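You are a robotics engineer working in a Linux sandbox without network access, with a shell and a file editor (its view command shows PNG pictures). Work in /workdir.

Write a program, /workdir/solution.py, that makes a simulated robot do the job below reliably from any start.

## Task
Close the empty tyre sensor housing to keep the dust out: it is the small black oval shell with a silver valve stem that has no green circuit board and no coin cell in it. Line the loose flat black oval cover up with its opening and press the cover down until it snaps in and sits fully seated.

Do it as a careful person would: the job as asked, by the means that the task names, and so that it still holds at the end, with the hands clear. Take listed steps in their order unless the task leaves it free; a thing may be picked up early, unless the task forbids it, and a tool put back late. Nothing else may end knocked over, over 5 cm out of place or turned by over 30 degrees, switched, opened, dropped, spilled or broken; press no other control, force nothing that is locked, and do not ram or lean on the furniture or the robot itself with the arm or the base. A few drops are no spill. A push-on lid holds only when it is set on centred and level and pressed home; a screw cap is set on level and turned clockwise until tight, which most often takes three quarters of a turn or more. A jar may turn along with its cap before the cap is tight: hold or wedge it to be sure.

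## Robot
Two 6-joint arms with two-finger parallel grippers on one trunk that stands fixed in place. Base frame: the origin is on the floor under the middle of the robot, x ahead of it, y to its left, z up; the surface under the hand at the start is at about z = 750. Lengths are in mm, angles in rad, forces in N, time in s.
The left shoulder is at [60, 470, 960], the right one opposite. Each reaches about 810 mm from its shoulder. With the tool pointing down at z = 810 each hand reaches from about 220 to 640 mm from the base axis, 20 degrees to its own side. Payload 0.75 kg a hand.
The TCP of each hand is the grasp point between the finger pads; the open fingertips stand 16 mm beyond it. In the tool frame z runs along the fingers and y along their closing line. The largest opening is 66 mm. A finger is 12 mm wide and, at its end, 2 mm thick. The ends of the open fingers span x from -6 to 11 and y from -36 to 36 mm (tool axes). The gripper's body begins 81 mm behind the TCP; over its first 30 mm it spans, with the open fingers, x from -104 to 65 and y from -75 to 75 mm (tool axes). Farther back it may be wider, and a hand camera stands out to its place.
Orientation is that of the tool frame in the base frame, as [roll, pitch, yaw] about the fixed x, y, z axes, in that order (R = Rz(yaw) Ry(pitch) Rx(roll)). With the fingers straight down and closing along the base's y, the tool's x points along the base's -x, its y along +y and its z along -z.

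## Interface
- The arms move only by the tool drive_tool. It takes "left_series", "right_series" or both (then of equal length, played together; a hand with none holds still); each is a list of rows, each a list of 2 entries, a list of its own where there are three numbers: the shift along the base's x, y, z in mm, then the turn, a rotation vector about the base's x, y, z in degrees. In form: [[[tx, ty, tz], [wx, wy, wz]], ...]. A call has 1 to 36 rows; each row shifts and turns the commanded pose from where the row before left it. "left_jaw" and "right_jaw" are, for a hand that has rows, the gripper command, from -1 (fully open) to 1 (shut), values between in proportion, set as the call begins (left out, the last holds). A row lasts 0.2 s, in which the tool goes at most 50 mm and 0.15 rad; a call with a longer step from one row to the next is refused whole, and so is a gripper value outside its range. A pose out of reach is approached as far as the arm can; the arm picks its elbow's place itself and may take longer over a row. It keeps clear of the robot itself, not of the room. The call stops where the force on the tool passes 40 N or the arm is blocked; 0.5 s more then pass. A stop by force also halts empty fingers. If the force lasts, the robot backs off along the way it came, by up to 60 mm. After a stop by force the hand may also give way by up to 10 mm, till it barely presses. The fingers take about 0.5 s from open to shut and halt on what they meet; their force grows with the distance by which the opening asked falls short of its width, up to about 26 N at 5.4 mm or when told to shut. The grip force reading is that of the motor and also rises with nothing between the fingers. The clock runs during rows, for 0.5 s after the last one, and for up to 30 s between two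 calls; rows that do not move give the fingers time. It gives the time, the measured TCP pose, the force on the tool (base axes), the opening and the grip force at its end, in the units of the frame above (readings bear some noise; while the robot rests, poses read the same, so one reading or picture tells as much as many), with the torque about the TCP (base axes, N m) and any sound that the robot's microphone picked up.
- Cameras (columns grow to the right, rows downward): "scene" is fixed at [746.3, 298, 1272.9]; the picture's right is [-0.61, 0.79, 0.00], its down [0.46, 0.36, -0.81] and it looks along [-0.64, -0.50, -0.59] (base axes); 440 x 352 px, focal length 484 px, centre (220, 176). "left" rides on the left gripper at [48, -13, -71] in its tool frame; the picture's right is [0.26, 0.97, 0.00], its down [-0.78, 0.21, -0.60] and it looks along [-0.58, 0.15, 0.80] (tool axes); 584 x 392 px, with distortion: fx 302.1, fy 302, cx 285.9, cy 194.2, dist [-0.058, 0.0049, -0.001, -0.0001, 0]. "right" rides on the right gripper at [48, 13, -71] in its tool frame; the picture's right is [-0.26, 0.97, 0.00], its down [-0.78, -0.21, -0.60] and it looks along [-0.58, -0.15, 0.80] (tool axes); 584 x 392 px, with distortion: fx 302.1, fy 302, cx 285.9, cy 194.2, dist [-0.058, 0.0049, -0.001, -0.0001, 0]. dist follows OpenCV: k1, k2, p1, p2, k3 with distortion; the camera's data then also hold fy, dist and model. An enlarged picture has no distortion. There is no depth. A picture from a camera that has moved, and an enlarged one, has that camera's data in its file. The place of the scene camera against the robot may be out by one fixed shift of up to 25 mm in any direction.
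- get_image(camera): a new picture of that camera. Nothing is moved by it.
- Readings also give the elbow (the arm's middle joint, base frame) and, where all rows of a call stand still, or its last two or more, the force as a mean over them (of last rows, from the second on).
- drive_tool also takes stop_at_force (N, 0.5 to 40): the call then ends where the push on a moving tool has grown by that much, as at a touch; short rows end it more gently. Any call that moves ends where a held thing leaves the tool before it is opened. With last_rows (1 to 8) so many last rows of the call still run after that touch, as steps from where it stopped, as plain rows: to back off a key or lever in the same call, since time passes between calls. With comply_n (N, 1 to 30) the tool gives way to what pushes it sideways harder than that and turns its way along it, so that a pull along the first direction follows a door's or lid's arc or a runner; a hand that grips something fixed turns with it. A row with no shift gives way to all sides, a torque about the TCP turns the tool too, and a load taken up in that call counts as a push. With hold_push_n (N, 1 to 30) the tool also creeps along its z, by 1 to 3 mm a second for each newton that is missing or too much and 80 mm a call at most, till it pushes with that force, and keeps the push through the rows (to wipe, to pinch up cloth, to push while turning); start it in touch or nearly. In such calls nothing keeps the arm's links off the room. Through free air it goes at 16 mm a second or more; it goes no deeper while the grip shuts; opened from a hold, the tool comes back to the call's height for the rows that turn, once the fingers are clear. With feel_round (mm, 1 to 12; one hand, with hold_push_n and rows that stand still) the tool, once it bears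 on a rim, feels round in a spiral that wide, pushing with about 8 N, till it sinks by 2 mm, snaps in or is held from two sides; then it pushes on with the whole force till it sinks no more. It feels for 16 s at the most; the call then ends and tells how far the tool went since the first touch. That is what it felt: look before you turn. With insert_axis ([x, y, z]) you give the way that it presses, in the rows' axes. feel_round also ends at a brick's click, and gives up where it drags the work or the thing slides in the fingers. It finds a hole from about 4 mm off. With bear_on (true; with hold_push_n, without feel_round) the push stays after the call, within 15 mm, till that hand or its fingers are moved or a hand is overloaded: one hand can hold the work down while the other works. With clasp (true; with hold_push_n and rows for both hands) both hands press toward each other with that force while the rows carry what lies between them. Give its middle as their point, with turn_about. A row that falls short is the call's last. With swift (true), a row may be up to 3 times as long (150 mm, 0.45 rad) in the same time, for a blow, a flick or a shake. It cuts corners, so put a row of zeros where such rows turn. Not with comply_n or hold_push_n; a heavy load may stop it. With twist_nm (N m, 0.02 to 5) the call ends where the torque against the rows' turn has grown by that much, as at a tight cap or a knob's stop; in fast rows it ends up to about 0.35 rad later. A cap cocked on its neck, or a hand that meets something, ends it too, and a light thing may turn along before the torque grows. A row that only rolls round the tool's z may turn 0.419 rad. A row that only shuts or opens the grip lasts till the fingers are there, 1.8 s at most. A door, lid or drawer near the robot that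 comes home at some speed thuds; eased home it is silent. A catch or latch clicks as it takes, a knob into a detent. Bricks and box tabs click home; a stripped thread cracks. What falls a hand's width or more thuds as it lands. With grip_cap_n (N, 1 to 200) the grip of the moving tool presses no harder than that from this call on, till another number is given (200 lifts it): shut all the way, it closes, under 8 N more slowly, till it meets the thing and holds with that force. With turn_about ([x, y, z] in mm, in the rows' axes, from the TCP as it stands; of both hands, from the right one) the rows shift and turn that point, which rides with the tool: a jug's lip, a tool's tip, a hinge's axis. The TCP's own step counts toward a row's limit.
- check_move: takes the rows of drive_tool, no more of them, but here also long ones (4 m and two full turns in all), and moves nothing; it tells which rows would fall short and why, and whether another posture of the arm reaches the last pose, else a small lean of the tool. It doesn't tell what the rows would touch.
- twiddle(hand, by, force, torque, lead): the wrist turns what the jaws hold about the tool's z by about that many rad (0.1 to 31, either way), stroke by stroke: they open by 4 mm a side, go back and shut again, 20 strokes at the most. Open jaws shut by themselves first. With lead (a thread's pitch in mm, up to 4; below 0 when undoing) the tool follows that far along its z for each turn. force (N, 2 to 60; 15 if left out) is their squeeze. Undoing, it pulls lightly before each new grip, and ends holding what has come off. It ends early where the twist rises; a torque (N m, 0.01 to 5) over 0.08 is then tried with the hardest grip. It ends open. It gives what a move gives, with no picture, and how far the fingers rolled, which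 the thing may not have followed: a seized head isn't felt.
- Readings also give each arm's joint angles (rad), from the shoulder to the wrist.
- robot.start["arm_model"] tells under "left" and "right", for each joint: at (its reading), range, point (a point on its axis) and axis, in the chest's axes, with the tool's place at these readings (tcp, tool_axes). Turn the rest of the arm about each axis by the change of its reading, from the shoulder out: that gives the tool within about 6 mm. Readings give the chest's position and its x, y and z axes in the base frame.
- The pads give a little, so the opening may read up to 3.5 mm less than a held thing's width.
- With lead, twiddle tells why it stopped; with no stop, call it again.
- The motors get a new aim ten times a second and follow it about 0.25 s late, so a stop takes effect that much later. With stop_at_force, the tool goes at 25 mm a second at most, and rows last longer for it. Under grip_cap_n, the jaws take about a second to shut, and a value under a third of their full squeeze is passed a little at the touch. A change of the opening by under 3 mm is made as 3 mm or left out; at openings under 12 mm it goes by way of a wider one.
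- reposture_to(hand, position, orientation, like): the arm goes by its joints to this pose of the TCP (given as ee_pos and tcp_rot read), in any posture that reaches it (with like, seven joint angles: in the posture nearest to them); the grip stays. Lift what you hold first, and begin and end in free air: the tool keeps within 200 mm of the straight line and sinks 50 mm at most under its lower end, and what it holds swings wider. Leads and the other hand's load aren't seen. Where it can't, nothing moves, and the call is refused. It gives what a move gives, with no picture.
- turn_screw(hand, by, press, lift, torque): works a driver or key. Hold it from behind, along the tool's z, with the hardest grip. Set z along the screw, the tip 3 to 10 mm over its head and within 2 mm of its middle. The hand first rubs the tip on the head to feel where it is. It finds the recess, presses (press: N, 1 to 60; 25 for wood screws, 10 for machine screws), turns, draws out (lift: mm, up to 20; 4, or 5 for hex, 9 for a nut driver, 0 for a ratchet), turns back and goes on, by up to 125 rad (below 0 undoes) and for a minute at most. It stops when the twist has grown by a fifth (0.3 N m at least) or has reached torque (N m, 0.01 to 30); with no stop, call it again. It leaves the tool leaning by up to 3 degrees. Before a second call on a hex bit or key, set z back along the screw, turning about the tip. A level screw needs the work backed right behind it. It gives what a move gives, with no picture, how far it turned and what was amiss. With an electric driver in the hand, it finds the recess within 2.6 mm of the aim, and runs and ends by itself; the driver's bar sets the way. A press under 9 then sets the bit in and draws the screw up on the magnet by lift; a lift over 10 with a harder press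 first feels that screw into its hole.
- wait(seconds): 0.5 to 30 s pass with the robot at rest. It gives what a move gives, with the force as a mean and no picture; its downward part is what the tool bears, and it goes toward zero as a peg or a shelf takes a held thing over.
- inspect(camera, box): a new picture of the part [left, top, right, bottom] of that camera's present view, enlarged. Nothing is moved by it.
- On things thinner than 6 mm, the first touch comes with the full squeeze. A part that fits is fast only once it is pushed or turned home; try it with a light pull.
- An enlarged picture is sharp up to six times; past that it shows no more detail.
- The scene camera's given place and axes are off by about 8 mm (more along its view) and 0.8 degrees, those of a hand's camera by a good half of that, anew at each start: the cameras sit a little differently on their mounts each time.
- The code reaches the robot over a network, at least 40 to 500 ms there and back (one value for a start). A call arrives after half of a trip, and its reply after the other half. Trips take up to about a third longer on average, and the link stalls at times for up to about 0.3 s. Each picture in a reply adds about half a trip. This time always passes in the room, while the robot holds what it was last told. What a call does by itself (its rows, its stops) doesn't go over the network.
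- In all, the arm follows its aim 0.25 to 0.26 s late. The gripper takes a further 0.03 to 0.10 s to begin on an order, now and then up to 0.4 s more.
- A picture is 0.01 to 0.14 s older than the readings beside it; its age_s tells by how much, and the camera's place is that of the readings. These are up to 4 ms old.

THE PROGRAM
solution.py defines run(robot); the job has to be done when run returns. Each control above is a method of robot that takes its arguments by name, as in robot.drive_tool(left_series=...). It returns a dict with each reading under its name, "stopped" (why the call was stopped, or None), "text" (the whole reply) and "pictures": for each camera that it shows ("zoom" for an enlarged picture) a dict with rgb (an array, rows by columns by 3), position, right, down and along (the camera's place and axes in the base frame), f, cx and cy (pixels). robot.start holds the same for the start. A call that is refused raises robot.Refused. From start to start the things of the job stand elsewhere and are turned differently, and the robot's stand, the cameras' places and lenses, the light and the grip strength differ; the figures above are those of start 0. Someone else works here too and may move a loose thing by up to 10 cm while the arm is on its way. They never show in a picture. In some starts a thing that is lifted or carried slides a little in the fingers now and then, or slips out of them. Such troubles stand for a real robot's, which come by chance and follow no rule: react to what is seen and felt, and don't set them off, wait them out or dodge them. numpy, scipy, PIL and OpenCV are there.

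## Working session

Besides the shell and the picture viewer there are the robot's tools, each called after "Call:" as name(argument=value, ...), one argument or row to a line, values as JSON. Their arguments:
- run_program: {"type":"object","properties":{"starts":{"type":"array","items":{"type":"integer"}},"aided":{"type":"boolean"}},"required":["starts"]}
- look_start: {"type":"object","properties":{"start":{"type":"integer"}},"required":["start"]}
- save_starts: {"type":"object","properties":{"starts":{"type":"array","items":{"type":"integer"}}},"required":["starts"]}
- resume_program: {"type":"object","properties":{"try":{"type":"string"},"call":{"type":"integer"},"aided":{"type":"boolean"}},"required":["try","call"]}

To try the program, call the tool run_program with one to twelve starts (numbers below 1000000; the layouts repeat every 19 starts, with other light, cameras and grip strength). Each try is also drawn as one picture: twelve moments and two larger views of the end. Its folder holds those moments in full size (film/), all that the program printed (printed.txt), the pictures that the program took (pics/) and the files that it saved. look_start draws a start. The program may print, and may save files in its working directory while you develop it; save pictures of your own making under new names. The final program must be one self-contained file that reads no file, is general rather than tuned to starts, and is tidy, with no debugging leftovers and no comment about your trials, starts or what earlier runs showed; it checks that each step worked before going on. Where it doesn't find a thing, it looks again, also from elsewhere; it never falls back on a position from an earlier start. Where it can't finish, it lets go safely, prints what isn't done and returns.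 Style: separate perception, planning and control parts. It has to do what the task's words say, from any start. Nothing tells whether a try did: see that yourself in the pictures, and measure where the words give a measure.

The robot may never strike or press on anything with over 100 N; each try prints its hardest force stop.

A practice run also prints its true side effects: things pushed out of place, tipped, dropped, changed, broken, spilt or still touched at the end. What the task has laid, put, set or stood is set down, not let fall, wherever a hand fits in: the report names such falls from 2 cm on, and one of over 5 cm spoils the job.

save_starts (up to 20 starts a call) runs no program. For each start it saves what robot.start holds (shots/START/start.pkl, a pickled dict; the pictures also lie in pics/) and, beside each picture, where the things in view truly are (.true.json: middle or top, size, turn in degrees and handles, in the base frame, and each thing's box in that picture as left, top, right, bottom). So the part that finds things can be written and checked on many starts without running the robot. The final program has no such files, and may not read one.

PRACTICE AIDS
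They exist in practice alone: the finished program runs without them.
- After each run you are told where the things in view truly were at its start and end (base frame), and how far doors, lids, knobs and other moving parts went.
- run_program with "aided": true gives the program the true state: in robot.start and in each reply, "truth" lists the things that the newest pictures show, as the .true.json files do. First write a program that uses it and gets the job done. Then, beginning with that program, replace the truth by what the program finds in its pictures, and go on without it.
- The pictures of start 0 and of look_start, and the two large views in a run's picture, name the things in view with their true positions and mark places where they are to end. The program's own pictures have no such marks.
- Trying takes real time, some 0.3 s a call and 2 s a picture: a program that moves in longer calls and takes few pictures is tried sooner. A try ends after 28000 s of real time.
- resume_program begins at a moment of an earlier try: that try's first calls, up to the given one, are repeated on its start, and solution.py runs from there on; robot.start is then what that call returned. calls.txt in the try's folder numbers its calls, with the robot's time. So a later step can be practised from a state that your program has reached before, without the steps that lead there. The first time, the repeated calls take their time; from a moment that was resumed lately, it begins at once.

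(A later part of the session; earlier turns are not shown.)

View /workdir/v/a.png

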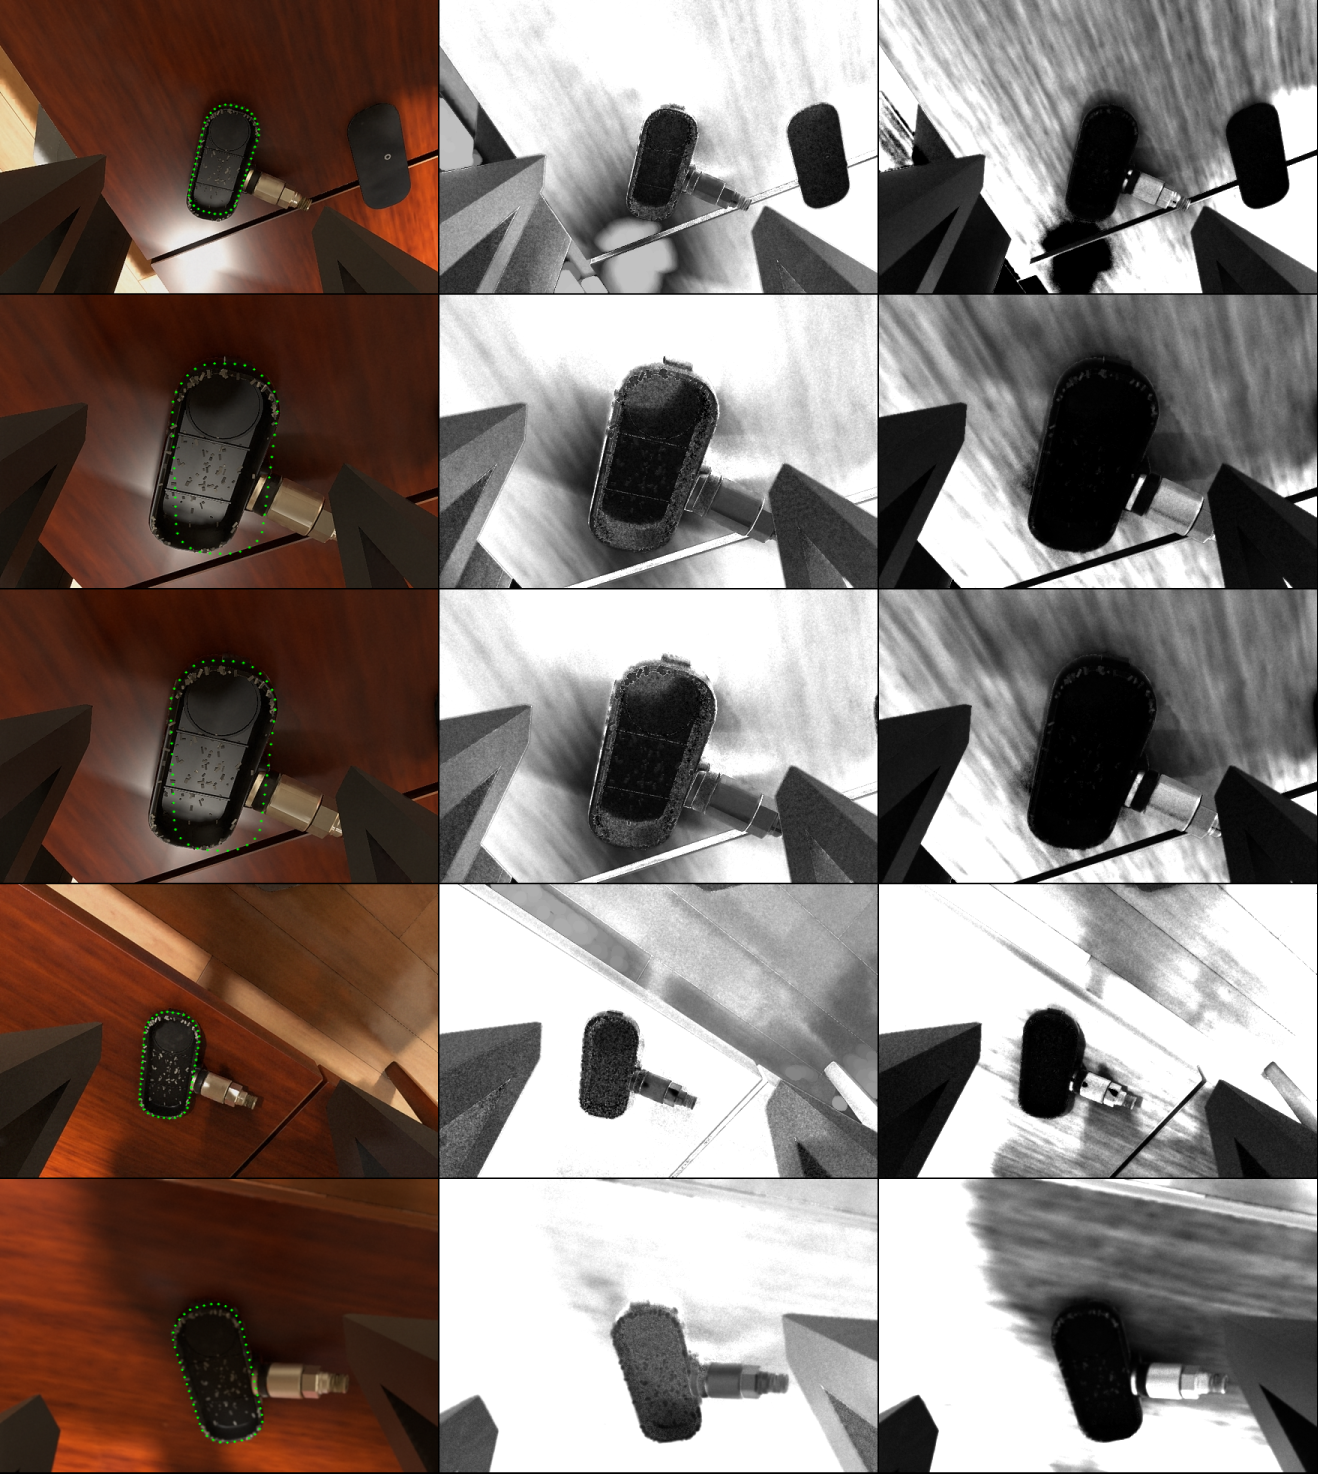

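```bash
cd /workdir && ls -la . src && cat mk.sh && cat src/a_geom.py
```

```text
.:
total 120
drwxr-xr-x  9 agent agent  4096 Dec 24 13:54 .
drwxr-xr-x 22 root  root   4096 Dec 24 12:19 ..
-rw-r--r--  1 agent agent  1175 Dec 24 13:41 dev.py
-rwxr-xr-x  1 agent agent    50 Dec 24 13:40 mk.sh
-rw-r--r--  1 agent agent   720 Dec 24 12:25 mont.py
drwxr-xr-x  3 agent agent  4096 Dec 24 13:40 old
drwxr-xr-x  2 agent agent  4096 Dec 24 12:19 pics
drwxr-xr-x 33 agent agent  4096 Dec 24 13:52 runs
-rw-r--r--  1 agent agent   574 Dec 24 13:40 sh.py
drwxr-xr-x 21 agent agent  4096 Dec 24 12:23 shots
-rw-r--r--  1 agent agent 40373 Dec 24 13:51 solution.py
drwxr-xr-x  2 agent agent  4096 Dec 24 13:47 src
drwxr-xr-x  3 agent agent  4096 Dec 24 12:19 start0
-rw-r--r--  1 agent agent   763 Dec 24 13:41 t1.py
-rw-r--r--  1 agent agent   712 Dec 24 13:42 t2.py
-rw-r--r--  1 agent agent  1540 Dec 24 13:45 t3.py
-rw-r--r--  1 agent agent   445 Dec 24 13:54 t4.py
drwxr-xr-x  2 agent agent  4096 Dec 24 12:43 v
-rw-r--r--  1 agent agent   585 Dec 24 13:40 x1.py
-rw-r--r--  1 agent agent  1716 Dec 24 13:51 x2.py
-rw-r--r--  1 agent agent  2983 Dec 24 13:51 xlib.py

src:
total 52
drwxr-xr-x 2 agent agent  4096 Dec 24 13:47 .
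drwxr-xr-x 9 agent agent  4096 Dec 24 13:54 ..
-rw-r--r-- 1 agent agent  3884 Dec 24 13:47 a_geom.py
-rw-r--r-- 1 agent agent 13224 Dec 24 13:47 b_vision.py
-rw-r--r-- 1 agent agent  2773 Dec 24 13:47 c_plan.py
-rw-r--r-- 1 agent agent  9771 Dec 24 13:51 d_arm.py
-rw-r--r-- 1 agent agent  6022 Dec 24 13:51 e_job.py
#!/bin/bash
cat src/[a-z]_*.py "$@" > solution.py
"""Closes the empty tyre sensor housing with the loose cover. Lengths are in mm, angles in degrees."""

from collections import namedtuple

import cv2
import numpy as np
from scipy.spatial.transform import Rotation

# ---------------------------------------------------------------- geometry

X, Y, Z = np.eye(3)


def frame(position=(0, 0, 0), rotation=None):
    """A rigid transform as a 4 x 4 matrix."""
    result = np.eye(4)
    result[:3, 3] = position
    if rotation is not None:
        result[:3, :3] = rotation
    return result


def turn(axis, degrees):
    return frame(rotation=Rotation.from_rotvec(axis * degrees, degrees=True).as_matrix())


def shift(x=0.0, y=0.0, z=0.0):
    return frame((x, y, z))


def inverse(pose):
    return frame(-pose[:3, :3].T @ pose[:3, 3], pose[:3, :3].T)


def apply(pose, points):
    return np.asarray(points) @ pose[:3, :3].T + pose[:3, 3]


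def from_vector(vector):
    """A transform from a shift and a rotation vector."""
    return frame(vector[:3], cv2.Rodrigues(np.radians(vector[3:]))[0])


def to_vector(pose):
    return np.r_[pose[:3, 3], Rotation.from_matrix(pose[:3, :3]).as_rotvec(degrees=True)]


def difference(target, current):
    """The shift and turn along the base axes from one pose to another."""
    return to_vector(frame(target[:3, 3] - current[:3, 3], target[:3, :3] @ current[:3, :3].T))


def heading(pose):
    return np.degrees(np.arctan2(pose[1, 0], pose[0, 0]))


def upright(x, y, z, degrees):
    return shift(x, y, z) @ turn(Z, degrees)


def level(pose):
    return upright(*pose[:3, 3], heading(pose))


def span(first, second):
    """The level distance between two poses."""
    return np.hypot(*(first[:2, 3] - second[:2, 3]))


def oval(length, width, radius, height=0.0):
    """Points round a level rectangle with rounded corners."""
    angle = np.linspace(0, np.pi / 2, 12)
    corner = np.c_[length / 2 - radius * (1 - np.cos(angle)), width / 2 - radius * (1 - np.sin(angle))]
    ring = np.vstack([corner, corner[::-1] * [-1, 1], -corner, corner[::-1] * [1, -1]])
    return np.c_[ring, np.full(len(ring), height)]


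def oval_distance(points, length, width, radius):
    """How far points lie outside such a rectangle (negative inside), seen from above."""
    beyond = np.abs(points[..., :2]) - [length / 2 - radius, width / 2 - radius]
    return np.linalg.norm(np.maximum(beyond, 0), axis=-1) + np.minimum(beyond.max(axis=-1), 0) - radius


def grid(half_x, half_y, step):
    """Points of a level raster round the origin; columns run along x and rows along y."""
    x, y = np.meshgrid(np.arange(-half_x, half_x + step / 2, step), np.arange(-half_y, half_y + step / 2, step))
    return np.dstack([x, y, np.zeros_like(x, float)])


# ---------------------------------------------------------------- the parts and the gripper

# A part's frame lies in the middle of its top, with x along its length and z up. `body` holds the
# corners of its convex shape; within `waist` of the middle, a valve stem may break its outline.
Part = namedtuple("Part", "name outline body height waist least_share")


def make_part(name, outline, layers, height, waist, least_share):
    """A part from its outline (length, width, corner radius) and pairs of depth and inset."""
    length, width, radius = outline
    body = [oval(length - 2 * inset, width - 2 * inset, radius - inset, -depth) for depth, inset in layers]
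    return Part(name, outline, np.vstack(body), height, waist, least_share)


COVER = make_part("cover", (65.0, 27.8, 11.1), [(0, 0), (0.9, 0), (2, 0.8)], 2.5, 0, 0.5)
HOUSING = make_part("housing", (66.8, 29.6, 12.0), [(0.2, 0), (3, 0.4), (8, 1.3), (10.5, 2.6)], 10.5, 12, 0.3)
STEM_REACH = 55.0
TABLE_HEIGHT = 750.0

# The frame between the fingertips, in the tool frame: z up along the fingers, x toward the camera.
TIPS = shift(5.5, 0, 16) @ turn(X, 180)
FULL_OPENING = 66.0
```

```bash
cd /workdir && cat src/b_vision.py
```

```text
# ---------------------------------------------------------------- perception

class View:
    """A picture and the pose of its camera."""

    def __init__(self, picture, camera):
        self.rgb = np.asarray(picture["rgb"], np.float32)
        self.camera = camera
        self.focal = np.array([picture["f"], picture.get("fy", picture["f"])], float)
        self.centre = np.array([picture["cx"], picture["cy"]], float) - 0.5
        self.radial = np.array(picture.get("dist", (0, 0)), float)[:2]
        self.size = np.array(self.rgb.shape[1::-1])
        red, green = self.rgb[..., 0], self.rgb[..., 1]
        broad = cv2.morphologyEx(red, cv2.MORPH_OPEN, cv2.getStructuringElement(cv2.MORPH_ELLIPSE, (15, 15)))
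        # Near 0 on black plastic and near 1 on the table, which is red or, in glare, bright over a broad patch.
        self.table = np.maximum(np.clip((red - green) / (red + green + 15) / 0.35, 0, 1),
                                np.clip((broad - 170) / 80, 0, 1))
        self.contrast = self.table + 0.2 * np.log(broad + 10)
        self.free = np.ones(red.shape, np.float32)

    def project(self, pose, points):
        """The pixels of points that are given in the frame `pose`."""
        local = apply(inverse(self.camera) @ pose, points)
        flat = local[..., :2] / np.maximum(local[..., 2:], 1e-3)
        square = np.minimum((flat ** 2).sum(axis=-1, keepdims=True), 2.5)
        return flat * (1 + self.radial[0] * square + self.radial[1] * square ** 2) * self.focal + self.centre

    def scale(self, pose):
        """Pixels per mm at the origin of `pose`."""
        return self.focal[0] / max((inverse(self.camera) @ pose)[2, 3], 1.0)

    def sample(self, image, pixels):
        pixels = np.atleast_2d(pixels).astype(np.float32)
        return cv2.remap(image, pixels[..., 0], pixels[..., 1], cv2.INTER_LINEAR, borderValue=(np.nan,) * 4)

    def hide(self, pose, corners):
        """Mark what a convex body hides."""
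        pixels = np.round(self.project(pose, corners)).astype(np.int32)
        cv2.fillConvexPoly(self.free, cv2.convexHull(pixels), 0)

    def shows(self, pixels):
        return self.sample(self.free, pixels).reshape(pixels.shape[:-1]) > 0.99


def camera_pose(picture):
    axes = np.array([picture["right"], picture["down"], picture["along"]]).T
    return frame(picture["position"], Rotation.from_matrix(axes).as_matrix())


def peak_offset(before, at, after):
    """Where the parabola through three samples has its top, in samples from the middle one."""
    return np.clip(0.5 * (before - after) / np.minimum(before - 2 * at + after, -1e-6), -0.5, 0.5)


def find_edges(view, pixels, normals, reach):
    """The step from black plastic to table nearest to each pixel along its normal, and whether there is one."""
    steps = np.arange(-np.ceil(reach) - 4, np.ceil(reach) + 4.1, 0.5)
    tangents = np.c_[-normals[:, 1], normals[:, 0]]
    lines = pixels[:, None] + steps[None, :, None] * normals[:, None]
    values = np.mean([view.sample(view.contrast, lines + k * tangents[:, None]) for k in range(-2, 3)], axis=0)
    kernel = np.arange(-7, 8) * 0.5
    kernel = kernel * np.exp(-0.5 * (kernel / 1.3) ** 2)
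    kernel /= kernel[kernel > 0].sum()
    strength = np.nan_to_num(np.lib.stride_tricks.sliding_window_view(values, 15, axis=1) @ kernel)
    steps = steps[7:-7]
    best = np.argmax((strength * np.exp(-0.5 * (steps / reach) ** 2))[:, 1:-1], axis=1) + 1
    before, at, after = (strength[np.arange(len(best)), best + k] for k in (-1, 0, 1))
    offset = steps[best] + 0.5 * peak_offset(before, at, after)
    return pixels + offset[:, None] * normals, (at >= before) & (at >= after) & (at > 0.15)


def silhouette(view, pose, body, count=160):
    """Evenly spread points of a convex body's outline, and their outward normals in the picture."""
    pixels = view.project(pose, body)
    hull = cv2.convexHull(pixels.astype(np.float32), returnPoints=False)[:, 0]
    hull = np.r_[hull, hull[0]]
    sides = np.diff(pixels[hull], axis=0)
    lengths = np.linalg.norm(sides, axis=1) + 1e-9
    way = np.r_[0, np.cumsum(lengths)]
    places = (np.arange(count) + 0.5) / count * way[-1]
    side = np.searchsorted(way, places) - 1
    part = ((places - way[side]) / lengths[side])[:, None]
    points = body[hull[side]] * (1 - part) + body[hull[side + 1]] * part
    return points, np.c_[sides[side, 1], -sides[side, 0]] / lengths[side, None]


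def solve(residuals, start, spread, noise):
    """Robust least squares for values that are expected within about `spread` of zero."""
    values = np.array(start, float)
    stiffness = np.eye(len(values)) / np.square(spread)
    for _ in range(6):
        misfit = residuals(values) / noise
        slope = np.array([residuals(values + d) / noise - misfit for d in np.eye(len(values)) * 1e-3]) / 1e-3
        weighted = slope / (1 + (misfit / 2) ** 2)
        step = np.linalg.solve(weighted @ slope.T + stiffness, weighted @ misfit + stiffness @ values)
        values -= step
        if np.abs(step).max() < 0.005:
            break
    return values


def fit_outline(view, part, guess, spread, reaches, up_to=np.inf):
    """Fit a part's outline to the picture; gives its pose and the share of the outline that was found.

    `spread` tells how far the guess may be off along and about its own axes, `reaches` how far to
    search in each round, and `up_to` up to which x of the part the outline is used.
    """
    values, scale, share = np.zeros(6), view.scale(guess), 0.0
    for reach in reaches:
        reach = max(reach * scale, 2.0)
        pose = guess @ from_vector(values)
        points, normals = silhouette(view, pose, part.body)
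        pixels = view.project(pose, points)
        usable = view.shows(pixels + 4 * normals) & (np.abs(points[:, 0]) >= part.waist) & (points[:, 0] <= up_to)
        edges, found = find_edges(view, pixels, normals, reach)
        found &= usable
        if found.sum() < 12:
            return pose, 0.0
        points, normals, edges = points[found], normals[found], edges[found]

        def residuals(v):
            return ((view.project(guess @ from_vector(v), points) - edges) * normals).sum(axis=1)

        values = solve(residuals, values, spread, max(reach / 5, 0.6))
        share = np.sum(np.abs(residuals(values)) < max(1.2, 0.3 * scale)) / usable.sum()
    return guess @ from_vector(values), share


def search_ovals(view, plane, reach, angles, step, count):
    """The poses on a plane, within `reach` of its origin, that look most like a black oval on the table."""
    half = np.ceil((COVER.outline[0] / 2 + 6) / step) * step
    places = grid(reach[0] + half, reach[1] + half, step)
    pixels = view.project(plane, places)
    top = np.where(view.shows(pixels), view.sample(view.table, pixels) - 0.5, 0).astype(np.float32)
    layers = []
    for angle in angles:
        distance = oval_distance(apply(turn(Z, -angle), grid(half, half, step)), *COVER.outline) - 0.5
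        inside = (distance < 0) * np.where(distance > -5, 3.0, 1.0)
        outside = 1.0 * ((distance > 0) & (distance < 5))
        kernel = outside / outside.sum() - inside / inside.sum()
        layers.append(cv2.matchTemplate(top, kernel.astype(np.float32), cv2.TM_CCORR))
    border = int(half / step)
    places, scores, best = places[border:-border, border:-border], np.max(layers, axis=0), np.argmax(layers, axis=0)
    poses = []
    while len(poses) < count and scores.max() > 0.2:
        peak = np.unravel_index(scores.argmax(), scores.shape)
        poses.append(plane @ upright(*places[peak], angles[best[peak]]))
        scores[np.linalg.norm(places - places[peak], axis=-1) < 40] = 0
    return poses


def measure(view, part, guess, reach):
    """A part's pose from a guess that is off by up to `reach`, or None where it isn't to be seen."""
    for pose in search_ovals(view, guess, (reach, reach), range(-15, 16, 3), 1.0, 1):
        pose, share = fit_outline(view, part, pose, np.array([3, 3, 8, 3, 3, 3]), (3, 1.5, 0.7, 0.5))
        if share > part.least_share:
            return pose
    return None


def classify(view, pose):
    """What the black oval at a pose is: "cover", "housing" (an empty one), "covered" or "filled"."""
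    places = grid(26, 9, 0.25)
    inside = np.nan_to_num(view.sample(view.rgb, view.project(pose, places)))
    red, green, blue = cv2.split(cv2.GaussianBlur(inside, (0, 0), 1))
    if np.mean(green > 1.15 * np.maximum(red, blue) + 5) > 0.02:
        return "filled"
    # An empty housing shows its specked floor; a cover is plain but for a mark in its middle.
    specks = cv2.morphologyEx(np.log(green + 10), cv2.MORPH_TOPHAT, np.ones((9, 9))) > 0.22
    if np.mean(specks[np.abs(places[..., 0]) > 4]) > 0.01:
        return "housing"
    for side in (1, -1):
        strips = [view.sample(view.rgb, view.project(pose, grid(3, 6, 0.5) + [x, 27 * side, 3])) for x in (-22, 0, 22)]
        before, middle, after = (np.log((strip[..., 0].mean() + 5) / (strip[..., 2].mean() + 5)) for strip in strips)
        if before > middle + 0.3 and after > middle + 0.3:
            return "covered"
    return "cover"


def recognise(view, guess):
    """The kind and pose of the black oval near a guess, or None where no whole one is to be seen."""
    for part in (COVER, HOUSING):
        pose = measure(view, part, guess @ shift(z=TABLE_HEIGHT + part.height - guess[2, 3]), 8)
        if pose is not None and view.shows(view.project(pose, part.body)).mean() > 0.8:
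            kind = classify(view, pose)
            if (kind == "cover") == (part is COVER):
                return kind, level(pose)
    return None


class RimPattern:
    """The specks on that end of the housing's rim which stays in sight beside the held cover."""

    STEP = 0.1

    def __init__(self, view, housing):
        self.image = self.detail(view, housing, 0)

    def places(self, margin):
        return grid(8 + margin, 16 + margin, self.STEP) + [27, 0, 0]

    def detail(self, view, housing, margin):
        pixels = view.project(housing, self.places(margin))
        light = np.log(np.nan_to_num(view.sample(view.rgb, pixels))[..., 1] + 10)
        return cv2.GaussianBlur(light, (0, 0), 1.2) - cv2.GaussianBlur(light, (0, 0), 7)

    def follow(self, view, housing, reach):
        """The housing's pose, shifted by up to `reach` to where the pattern is, and how well that matches."""
        places = self.places(0)
        band = (np.abs(oval_distance(places, *HOUSING.outline) + 1.2) < 1.5) & view.shows(view.project(housing, places))
        if band.sum() < 15 / self.STEP ** 2:
            return housing, 0.0
        scores = np.nan_to_num(cv2.matchTemplate(self.detail(view, housing, reach), self.image,
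                                                 cv2.TM_CCOEFF_NORMED, mask=band.astype(np.uint8)), posinf=0)
        row, column = np.unravel_index(scores.argmax(), scores.shape)
        return housing @ shift(column * self.STEP - reach, row * self.STEP - reach), scores[row, column]


def finger_edges(opening):
    """Points along the end and the far edge of each finger, in the frame between the fingertips."""
    lines = np.array([[(5.2, -0.2, 0), (-5.9, -0.2, 0)], [(-5.9, -0.2, 0), (-13.7, 2.1, 22)]]) + [0, opening / 2, 0]
    lines = np.vstack([lines, lines[:, ::-1] * [1, -1, 1]])
    part = np.linspace(0.1, 0.9, 12)[None, :, None]
    return lines[:, :1] * (1 - part) + lines[:, 1:] * part


def finger_bodies(opening):
    """The corners of both fingers with a small margin, in the frame between the fingertips."""
    corners = np.array([(5.6, -0.6, -0.4), (-6.3, -0.6, -0.4), (5.6, 2.4, -0.4), (-6.3, 2.4, -0.4),
                        (14, -0.6, 50), (-25, -0.6, 50), (14, 26, 50), (-25, 26, 50)]) + [0, opening / 2, 0]
    return corners, corners * [1, -1, 1]


def locate_camera(pictures, mount, opening):
    """Where a hand's camera truly sits, from the open fingers in pictures with different backgrounds."""
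    view = View(pictures[0], mount)
    view.contrast = np.mean([np.log(np.float32(picture["rgb"]) + 8) @ np.float32([1.3, -0.35, -0.65])
                             for picture in pictures], axis=0)
    lines = finger_edges(opening)
    points = lines.reshape(-1, 3)
    along = np.diff(view.project(frame(), lines[:, [0, -1]]), axis=1)[:, 0]
    normals = np.c_[along[:, 1], -along[:, 0]] / np.linalg.norm(along, axis=1)[:, None]
    normals = np.repeat(normals, lines.shape[1], axis=0)
    smooth = cv2.GaussianBlur(view.contrast, (0, 0), 1.5)
    trials = np.mgrid[-18:19, -18:19, -18:19].reshape(3, -1).T
    pixels = view.project(frame(), points[:, None] + trials[None]).reshape(len(points), 37, -1, 2)
    step = [view.sample(smooth, line + 2 * normal) - view.sample(smooth, line - 2 * normal)
            for line, normal in zip(pixels, normals)]
    offset = trials[np.argmax(np.clip(np.nan_to_num(step), -0.2, 0.5).sum(axis=0))]
    for reach in (5, 4, 3, 2.5):
        edges, found = find_edges(view, view.project(shift(*offset), points), normals, reach)

        def residuals(v):
            return ((view.project(shift(*v), points) - edges) * normals).sum(axis=1)[found]

        offset = solve(residuals, offset, 5.0, 0.5)
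    return shift(*-offset) @ mount
```

```bash
cd /workdir && cat src/c_plan.py src/d_arm.py
```

```text
# ---------------------------------------------------------------- planning

REACH = 586.0           # of the TCP from the shoulder's axis, with the fingers straight down
HOUSING_REACH = 580.0   # of the housing's middle, for the same
WRIST_LENGTH = 216.0    # from the wrist to the fingertips
GRIP_PLACE = 20.5       # the cover is held this far from its middle, which keeps the fingers off the stem
CARRY_HEIGHT = 40.0
TRANSIT_HEIGHT = 110.0


def toward(pose, shoulder):
    """The level direction from a pose to a shoulder."""
    return (shoulder[:3, 3] - pose[:3, 3]) * [1, 1, 0] / span(pose, shoulder)


def facing(pose, shoulder):
    """A part's pose, turned end for end if need be so that its x points to the shoulder's side."""
    return pose if pose[:3, 0] @ toward(pose, shoulder) >= 0 else pose @ turn(Z, 180)


def overreach(tips, shoulder):
    return span(tips @ inverse(TIPS), shoulder) - REACH


def within_reach(tips, shoulder):
    return shift(*toward(tips, shoulder) * max(overreach(tips, shoulder), 0)) @ tips


def cover_overreach(cover, shoulder):
    return overreach(facing(cover, shoulder) @ shift(GRIP_PLACE), shoulder)


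def closing_effort(housing, cover, shoulder):
    """How ill an arm is placed to close the housing: the way to draw it, and a toll for a handover."""
    return max(span(housing, shoulder) - HOUSING_REACH, 0) + 15 * (cover_overreach(cover, shoulder) > 0)


def leaning_stance(pose, shoulder):
    """A pose at a part in which the hand leans toward the shoulder as far as it must to reach."""
    lean = np.degrees(np.arcsin(np.clip((span(pose, shoulder) - HOUSING_REACH + 15) / WRIST_LENGTH, 0, 0.55)))
    inward = toward(pose, shoulder)
    return upright(*pose[:3, 3], np.degrees(np.arctan2(inward[1], inward[0]))) @ turn(Y, lean)


def free_spot(housing, shoulders, near):
    """A place for the cover in front of the robot that these arms reach and that is clear of the housing."""
    stems = np.linspace([0, -STEM_REACH, 0], [0, STEM_REACH, 0], 12)
    taken = apply(housing, np.vstack([oval(*HOUSING.outline), stems]))

    def cost(spot):
        clearance = oval_distance(apply(inverse(spot), taken), COVER.outline[0], 55, 10).min()
        beyond = max(cover_overreach(spot, shoulder) for shoulder in shoulders)
        return 3 * max(beyond + 15, 0) + 2 * max(30 - clearance, 0) + 0.02 * span(spot, near)

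    return min((upright(x, y, TABLE_HEIGHT + COVER.height, 90) for x in (345, 365, 385) for y in range(-200, 201, 10)),
               key=cost)


def carry_path(start, goal):
    """A level way that keeps to the robot's side of the table, and turns only in its last leg."""
    corner = start.copy()
    corner[:3, 3] = min(start[0, 3], goal[0, 3]), goal[1, 3], goal[2, 3]
    return [corner, goal]


# ---------------------------------------------------------------- control

JOINTS = [0, 1, 3, 4, 5, 6]
STILL = [[0.0, 0.0, 0.0], [0.0, 0.0, 0.0]]


class Setback(Exception):
    """A step didn't work, so the job has to begin anew from what can be seen."""


class Linkage:
    """The kinematics of one arm."""

    def __init__(self, start, side):
        model = start["arm_model"][side]
        chest = frame(start["chest position"], np.array(start["chest axes"]).T)
        self.rest = np.array(model["at"])[JOINTS]
        self.points = apply(chest, np.array(model["point"])[JOINTS])
        self.axes = np.array(model["axis"])[JOINTS] @ chest[:3, :3].T
        self.axes /= np.linalg.norm(self.axes, axis=1, keepdims=True)
        rotation = Rotation.from_matrix(chest[:3, :3] @ np.array(model["tool_axes"]).T).as_matrix()
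        self.tool = frame(apply(chest, model["tcp"]), rotation)

    def forward(self, joints):
        """The tool's pose, and how it shifts and turns for each rad of each joint."""
        pose, axes, points = frame(), [], []
        for axis, point, angle in zip(self.axes, self.points, joints - self.rest):
            axes.append(pose[:3, :3] @ axis)
            points.append(apply(pose, point))
            rotation = cv2.Rodrigues(axis * angle)[0]
            pose = pose @ frame(point - rotation @ point, rotation)
        pose = pose @ self.tool
        return pose, np.vstack([np.cross(axes, pose[:3, 3] - np.array(points)).T, np.degrees(axes).T])

    def joints_for(self, pose, joints):
        """The joint angles near `joints` that come closest to a pose."""
        weights = np.array([1, 1, 1, 3.5, 3.5, 3.5])
        for _ in range(60):
            reached, jacobian = self.forward(joints)
            error, jacobian = difference(pose, reached) * weights, jacobian * weights[:, None]
            if np.abs(error).max() < 1e-3:
                break
            step = np.linalg.solve(jacobian.T @ jacobian + 4 * np.eye(6), jacobian.T @ error)
            joints = joints + step * min(1.0, 0.4 / np.abs(step).max())
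        return joints


class Arm:
    """Moves one hand to poses of the frame between its fingertips, in spite of sag and friction."""

    # How far each joint's command has to lead before the joint moves, and how far it sags (rad).
    FRICTION = np.array([2, 17, 7, 2, 3, 2]) * 1e-3
    SAG = np.array([0, -24, -8, 0, 0, 0]) * 1e-3

    def __init__(self, robot, side):
        self.robot, self.side = robot, side
        self.linkage = Linkage(robot.start, side)
        self.shoulder = frame(self.linkage.points[1])
        self.skew = frame()
        self.bias = self.SAG.copy()
        self.read(robot.start)
        self.command = self.tool

    def read(self, reply):
        self.reply = reply
        rotation = Rotation.from_euler("xyz", reply[self.side + "_tcp_rot"]).as_matrix()
        self.tool = frame(reply[self.side + "_ee_pos"], rotation)
        self.opening = reply[self.side + "_opening"]
        self.joints = self.linkage.joints_for(self.tool, np.array(reply[self.side + "_joint angles"])[JOINTS])

    @property
    def tips(self):
        """The pose of the fingertips; `skew` is how far the hand is truly turned from its reading."""
        read = self.tool @ TIPS
        return frame(read[:3, 3], self.skew[:3, :3] @ read[:3, :3])

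    def tool_for(self, tips):
        return frame(tips[:3, 3], self.skew[:3, :3].T @ tips[:3, :3]) @ inverse(TIPS)

    def level_by(self, pose):
        """Correct the skew by the measured pose of a thing that lies level; gives its pose afterwards."""
        seen = inverse(self.tips) @ pose
        self.skew = frame(rotation=(level(pose) @ inverse(pose))[:3, :3]) @ self.skew
        return level(self.tips @ seen)

    def anchor(self):
        """Make the commanded pose known exactly, with the hand staying about where it is. Only in free air."""
        self.command = self.linkage.forward(self.joints + self.bias)[0]
        orientation = Rotation.from_matrix(self.command[:3, :3]).as_euler("xyz")
        self.read(self.robot.reposture_to(hand=self.side, position=list(self.command[:3, 3]),
                                          orientation=list(orientation), like=self.reply[self.side + "_joint angles"]))

    def drive(self, rows, opening=None, **options):
        options[self.side + "_series"] = rows
        if opening is not None:
            options[self.side + "_jaw"] = float(np.clip(1 - 2 * opening / FULL_OPENING, -1, 1))
        self.read(self.robot.drive_tool(**options))
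        if self.reply["stopped"]:
            self.command = self.tool
            raise Setback(f"the {self.side} arm {self.reply['stopped']}")

    def glide(self, commands, opening=None):
        """Take the commanded pose along straight lines through the given poses."""
        rows = []
        for command in commands:
            step = difference(command, self.command)
            count = int(np.ceil(max(np.linalg.norm(step[:3]) / 40, np.linalg.norm(step[3:]) / 8, 1)))
            rows += [[list(step[:3] / count), list(step[3:] / count)]] * count
            self.command = command
        rows.append(STILL)
        for first in range(0, len(rows), 36):
            self.drive(rows[first:first + 36], opening)

    def push_joints(self, change, opening=None):
        """Turn the joints by `change`, leading each through its friction, and learn from the outcome."""
        goal = self.joints + change
        lead = self.bias + self.FRICTION * np.clip(change / np.array([0.3, 0.3, 0.3, 1, 1, 1]) * 1e3, -1, 1)
        way = [goal] if np.abs(change).max() < 0.02 else [self.joints, goal]
        if abs(change[5]) > 2:
            way.insert(1, goal - change / 2)
        self.glide([self.linkage.forward(joints + lead)[0] for joints in way], opening)
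        self.bias += np.clip(0.7 * (goal - self.joints), -0.01, 0.01)

    def change_for(self, tips):
        """How the joints have to turn to reach a pose, with the wrist's roll kept inside its range."""
        goal = self.linkage.joints_for(self.tool_for(tips), self.joints)
        goal[5] = (goal[5] + np.pi) % (2 * np.pi) - np.pi
        return goal - self.joints

    def travel(self, tips, opening=None):
        """Go to within a few mm of a pose."""
        self.push_joints(self.change_for(tips), opening)
        if np.linalg.norm(difference(tips, self.tips)[:3]) > 20:
            raise Setback(f"the {self.side} arm fell short")

    def nudge(self, tips):
        """One small step toward a pose, which spares the sticky large joints where it can."""
        weights = np.array([10, 10, 4, 2.6, 2.6, 9])
        error = difference(tips, self.tips)
        jacobian = self.linkage.forward(self.joints)[1]
        jacobian[:3] += np.cross(np.radians(jacobian[3:]).T, self.tips[:3, 3] - self.tool[:3, 3]).T
        used = np.ones(6, bool)
        for joint, least in ((1, 1e-3), (2, 0.8e-3), (0, 0.3e-3), (0, 0)):
            slope = jacobian * weights[:, None] * used
            change = np.linalg.solve(slope.T @ slope + 1e4 * np.eye(6), slope.T @ (weights * error))
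            used[joint] &= abs(change[joint]) >= least
        self.push_joints(0.8 * change)

    def settle(self, tips, sideways, height, degrees, tries=12):
        """Nudge until the pose is met within the given tolerances; tells whether it was."""
        for attempt in range(tries + 1):
            error = difference(tips, self.tips)
            if np.hypot(*error[:2]) < sideways and abs(error[2]) < height and np.abs(error[3:]).max() < degrees:
                return True
            if attempt < tries:
                self.nudge(tips)
        return False

    def relax(self):
        """Take the lead off the joints, so that they don't creep on."""
        self.push_joints(np.zeros(6))

    def grip(self, opening):
        self.drive([STILL] * 3, opening)

    def bear_down(self, force, rows=8, slide=(0, 0, 0)):
        """Creep along the fingers until they press with `force`, shifting by `slide` in the first half."""
        self.drive([[list(np.divide(slide, rows // 2)), STILL[1]]] * (rows // 2) + [STILL] * (rows // 2),
                   hold_push_n=force)
        self.command = self.tool

    def touch(self, force):
        """Sink onto what lies 5 to 15 mm below. A short move down sets the joints' friction that way first."""
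        self.travel(shift(z=-3) @ self.tips)
        self.bear_down(force, 10)

    def withdraw(self, height):
        """Rise from a touch or a stop, after which the commanded pose is only roughly known."""
        bias = self.bias.copy()
        self.push_joints(self.change_for(shift(z=height) @ self.tips))
        self.bias = bias
        self.anchor()


class Hand(Arm):
    """An arm together with its camera."""

    def __init__(self, robot, side):
        super().__init__(robot, side)
        self.start_picture = robot.start["pictures"][side]
        self.mount = inverse(self.tips) @ camera_pose(self.start_picture)

    def picture(self):
        return self.robot.get_image(camera=self.side)["pictures"][self.side]

    def view(self, picture):
        view = View(picture, self.tips @ self.mount)
        for finger in finger_bodies(self.opening):
            view.hide(self.tips, finger)
        return view

    def close_up(self, pose, margin):
        """An enlarged view of a part at `pose` and of `margin` round it."""
        whole = View(self.start_picture, self.tips @ self.mount)
        pixels = whole.project(pose, oval(*np.add(HOUSING.outline, [2 * margin, 2 * margin, 0])))
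        box = np.r_[np.clip(pixels.min(axis=0), 0, whole.size - 30), np.clip(pixels.max(axis=0), 30, whole.size)]
        return self.view(self.robot.inspect(camera=self.side, box=[int(side) for side in box])["pictures"]["zoom"])
```

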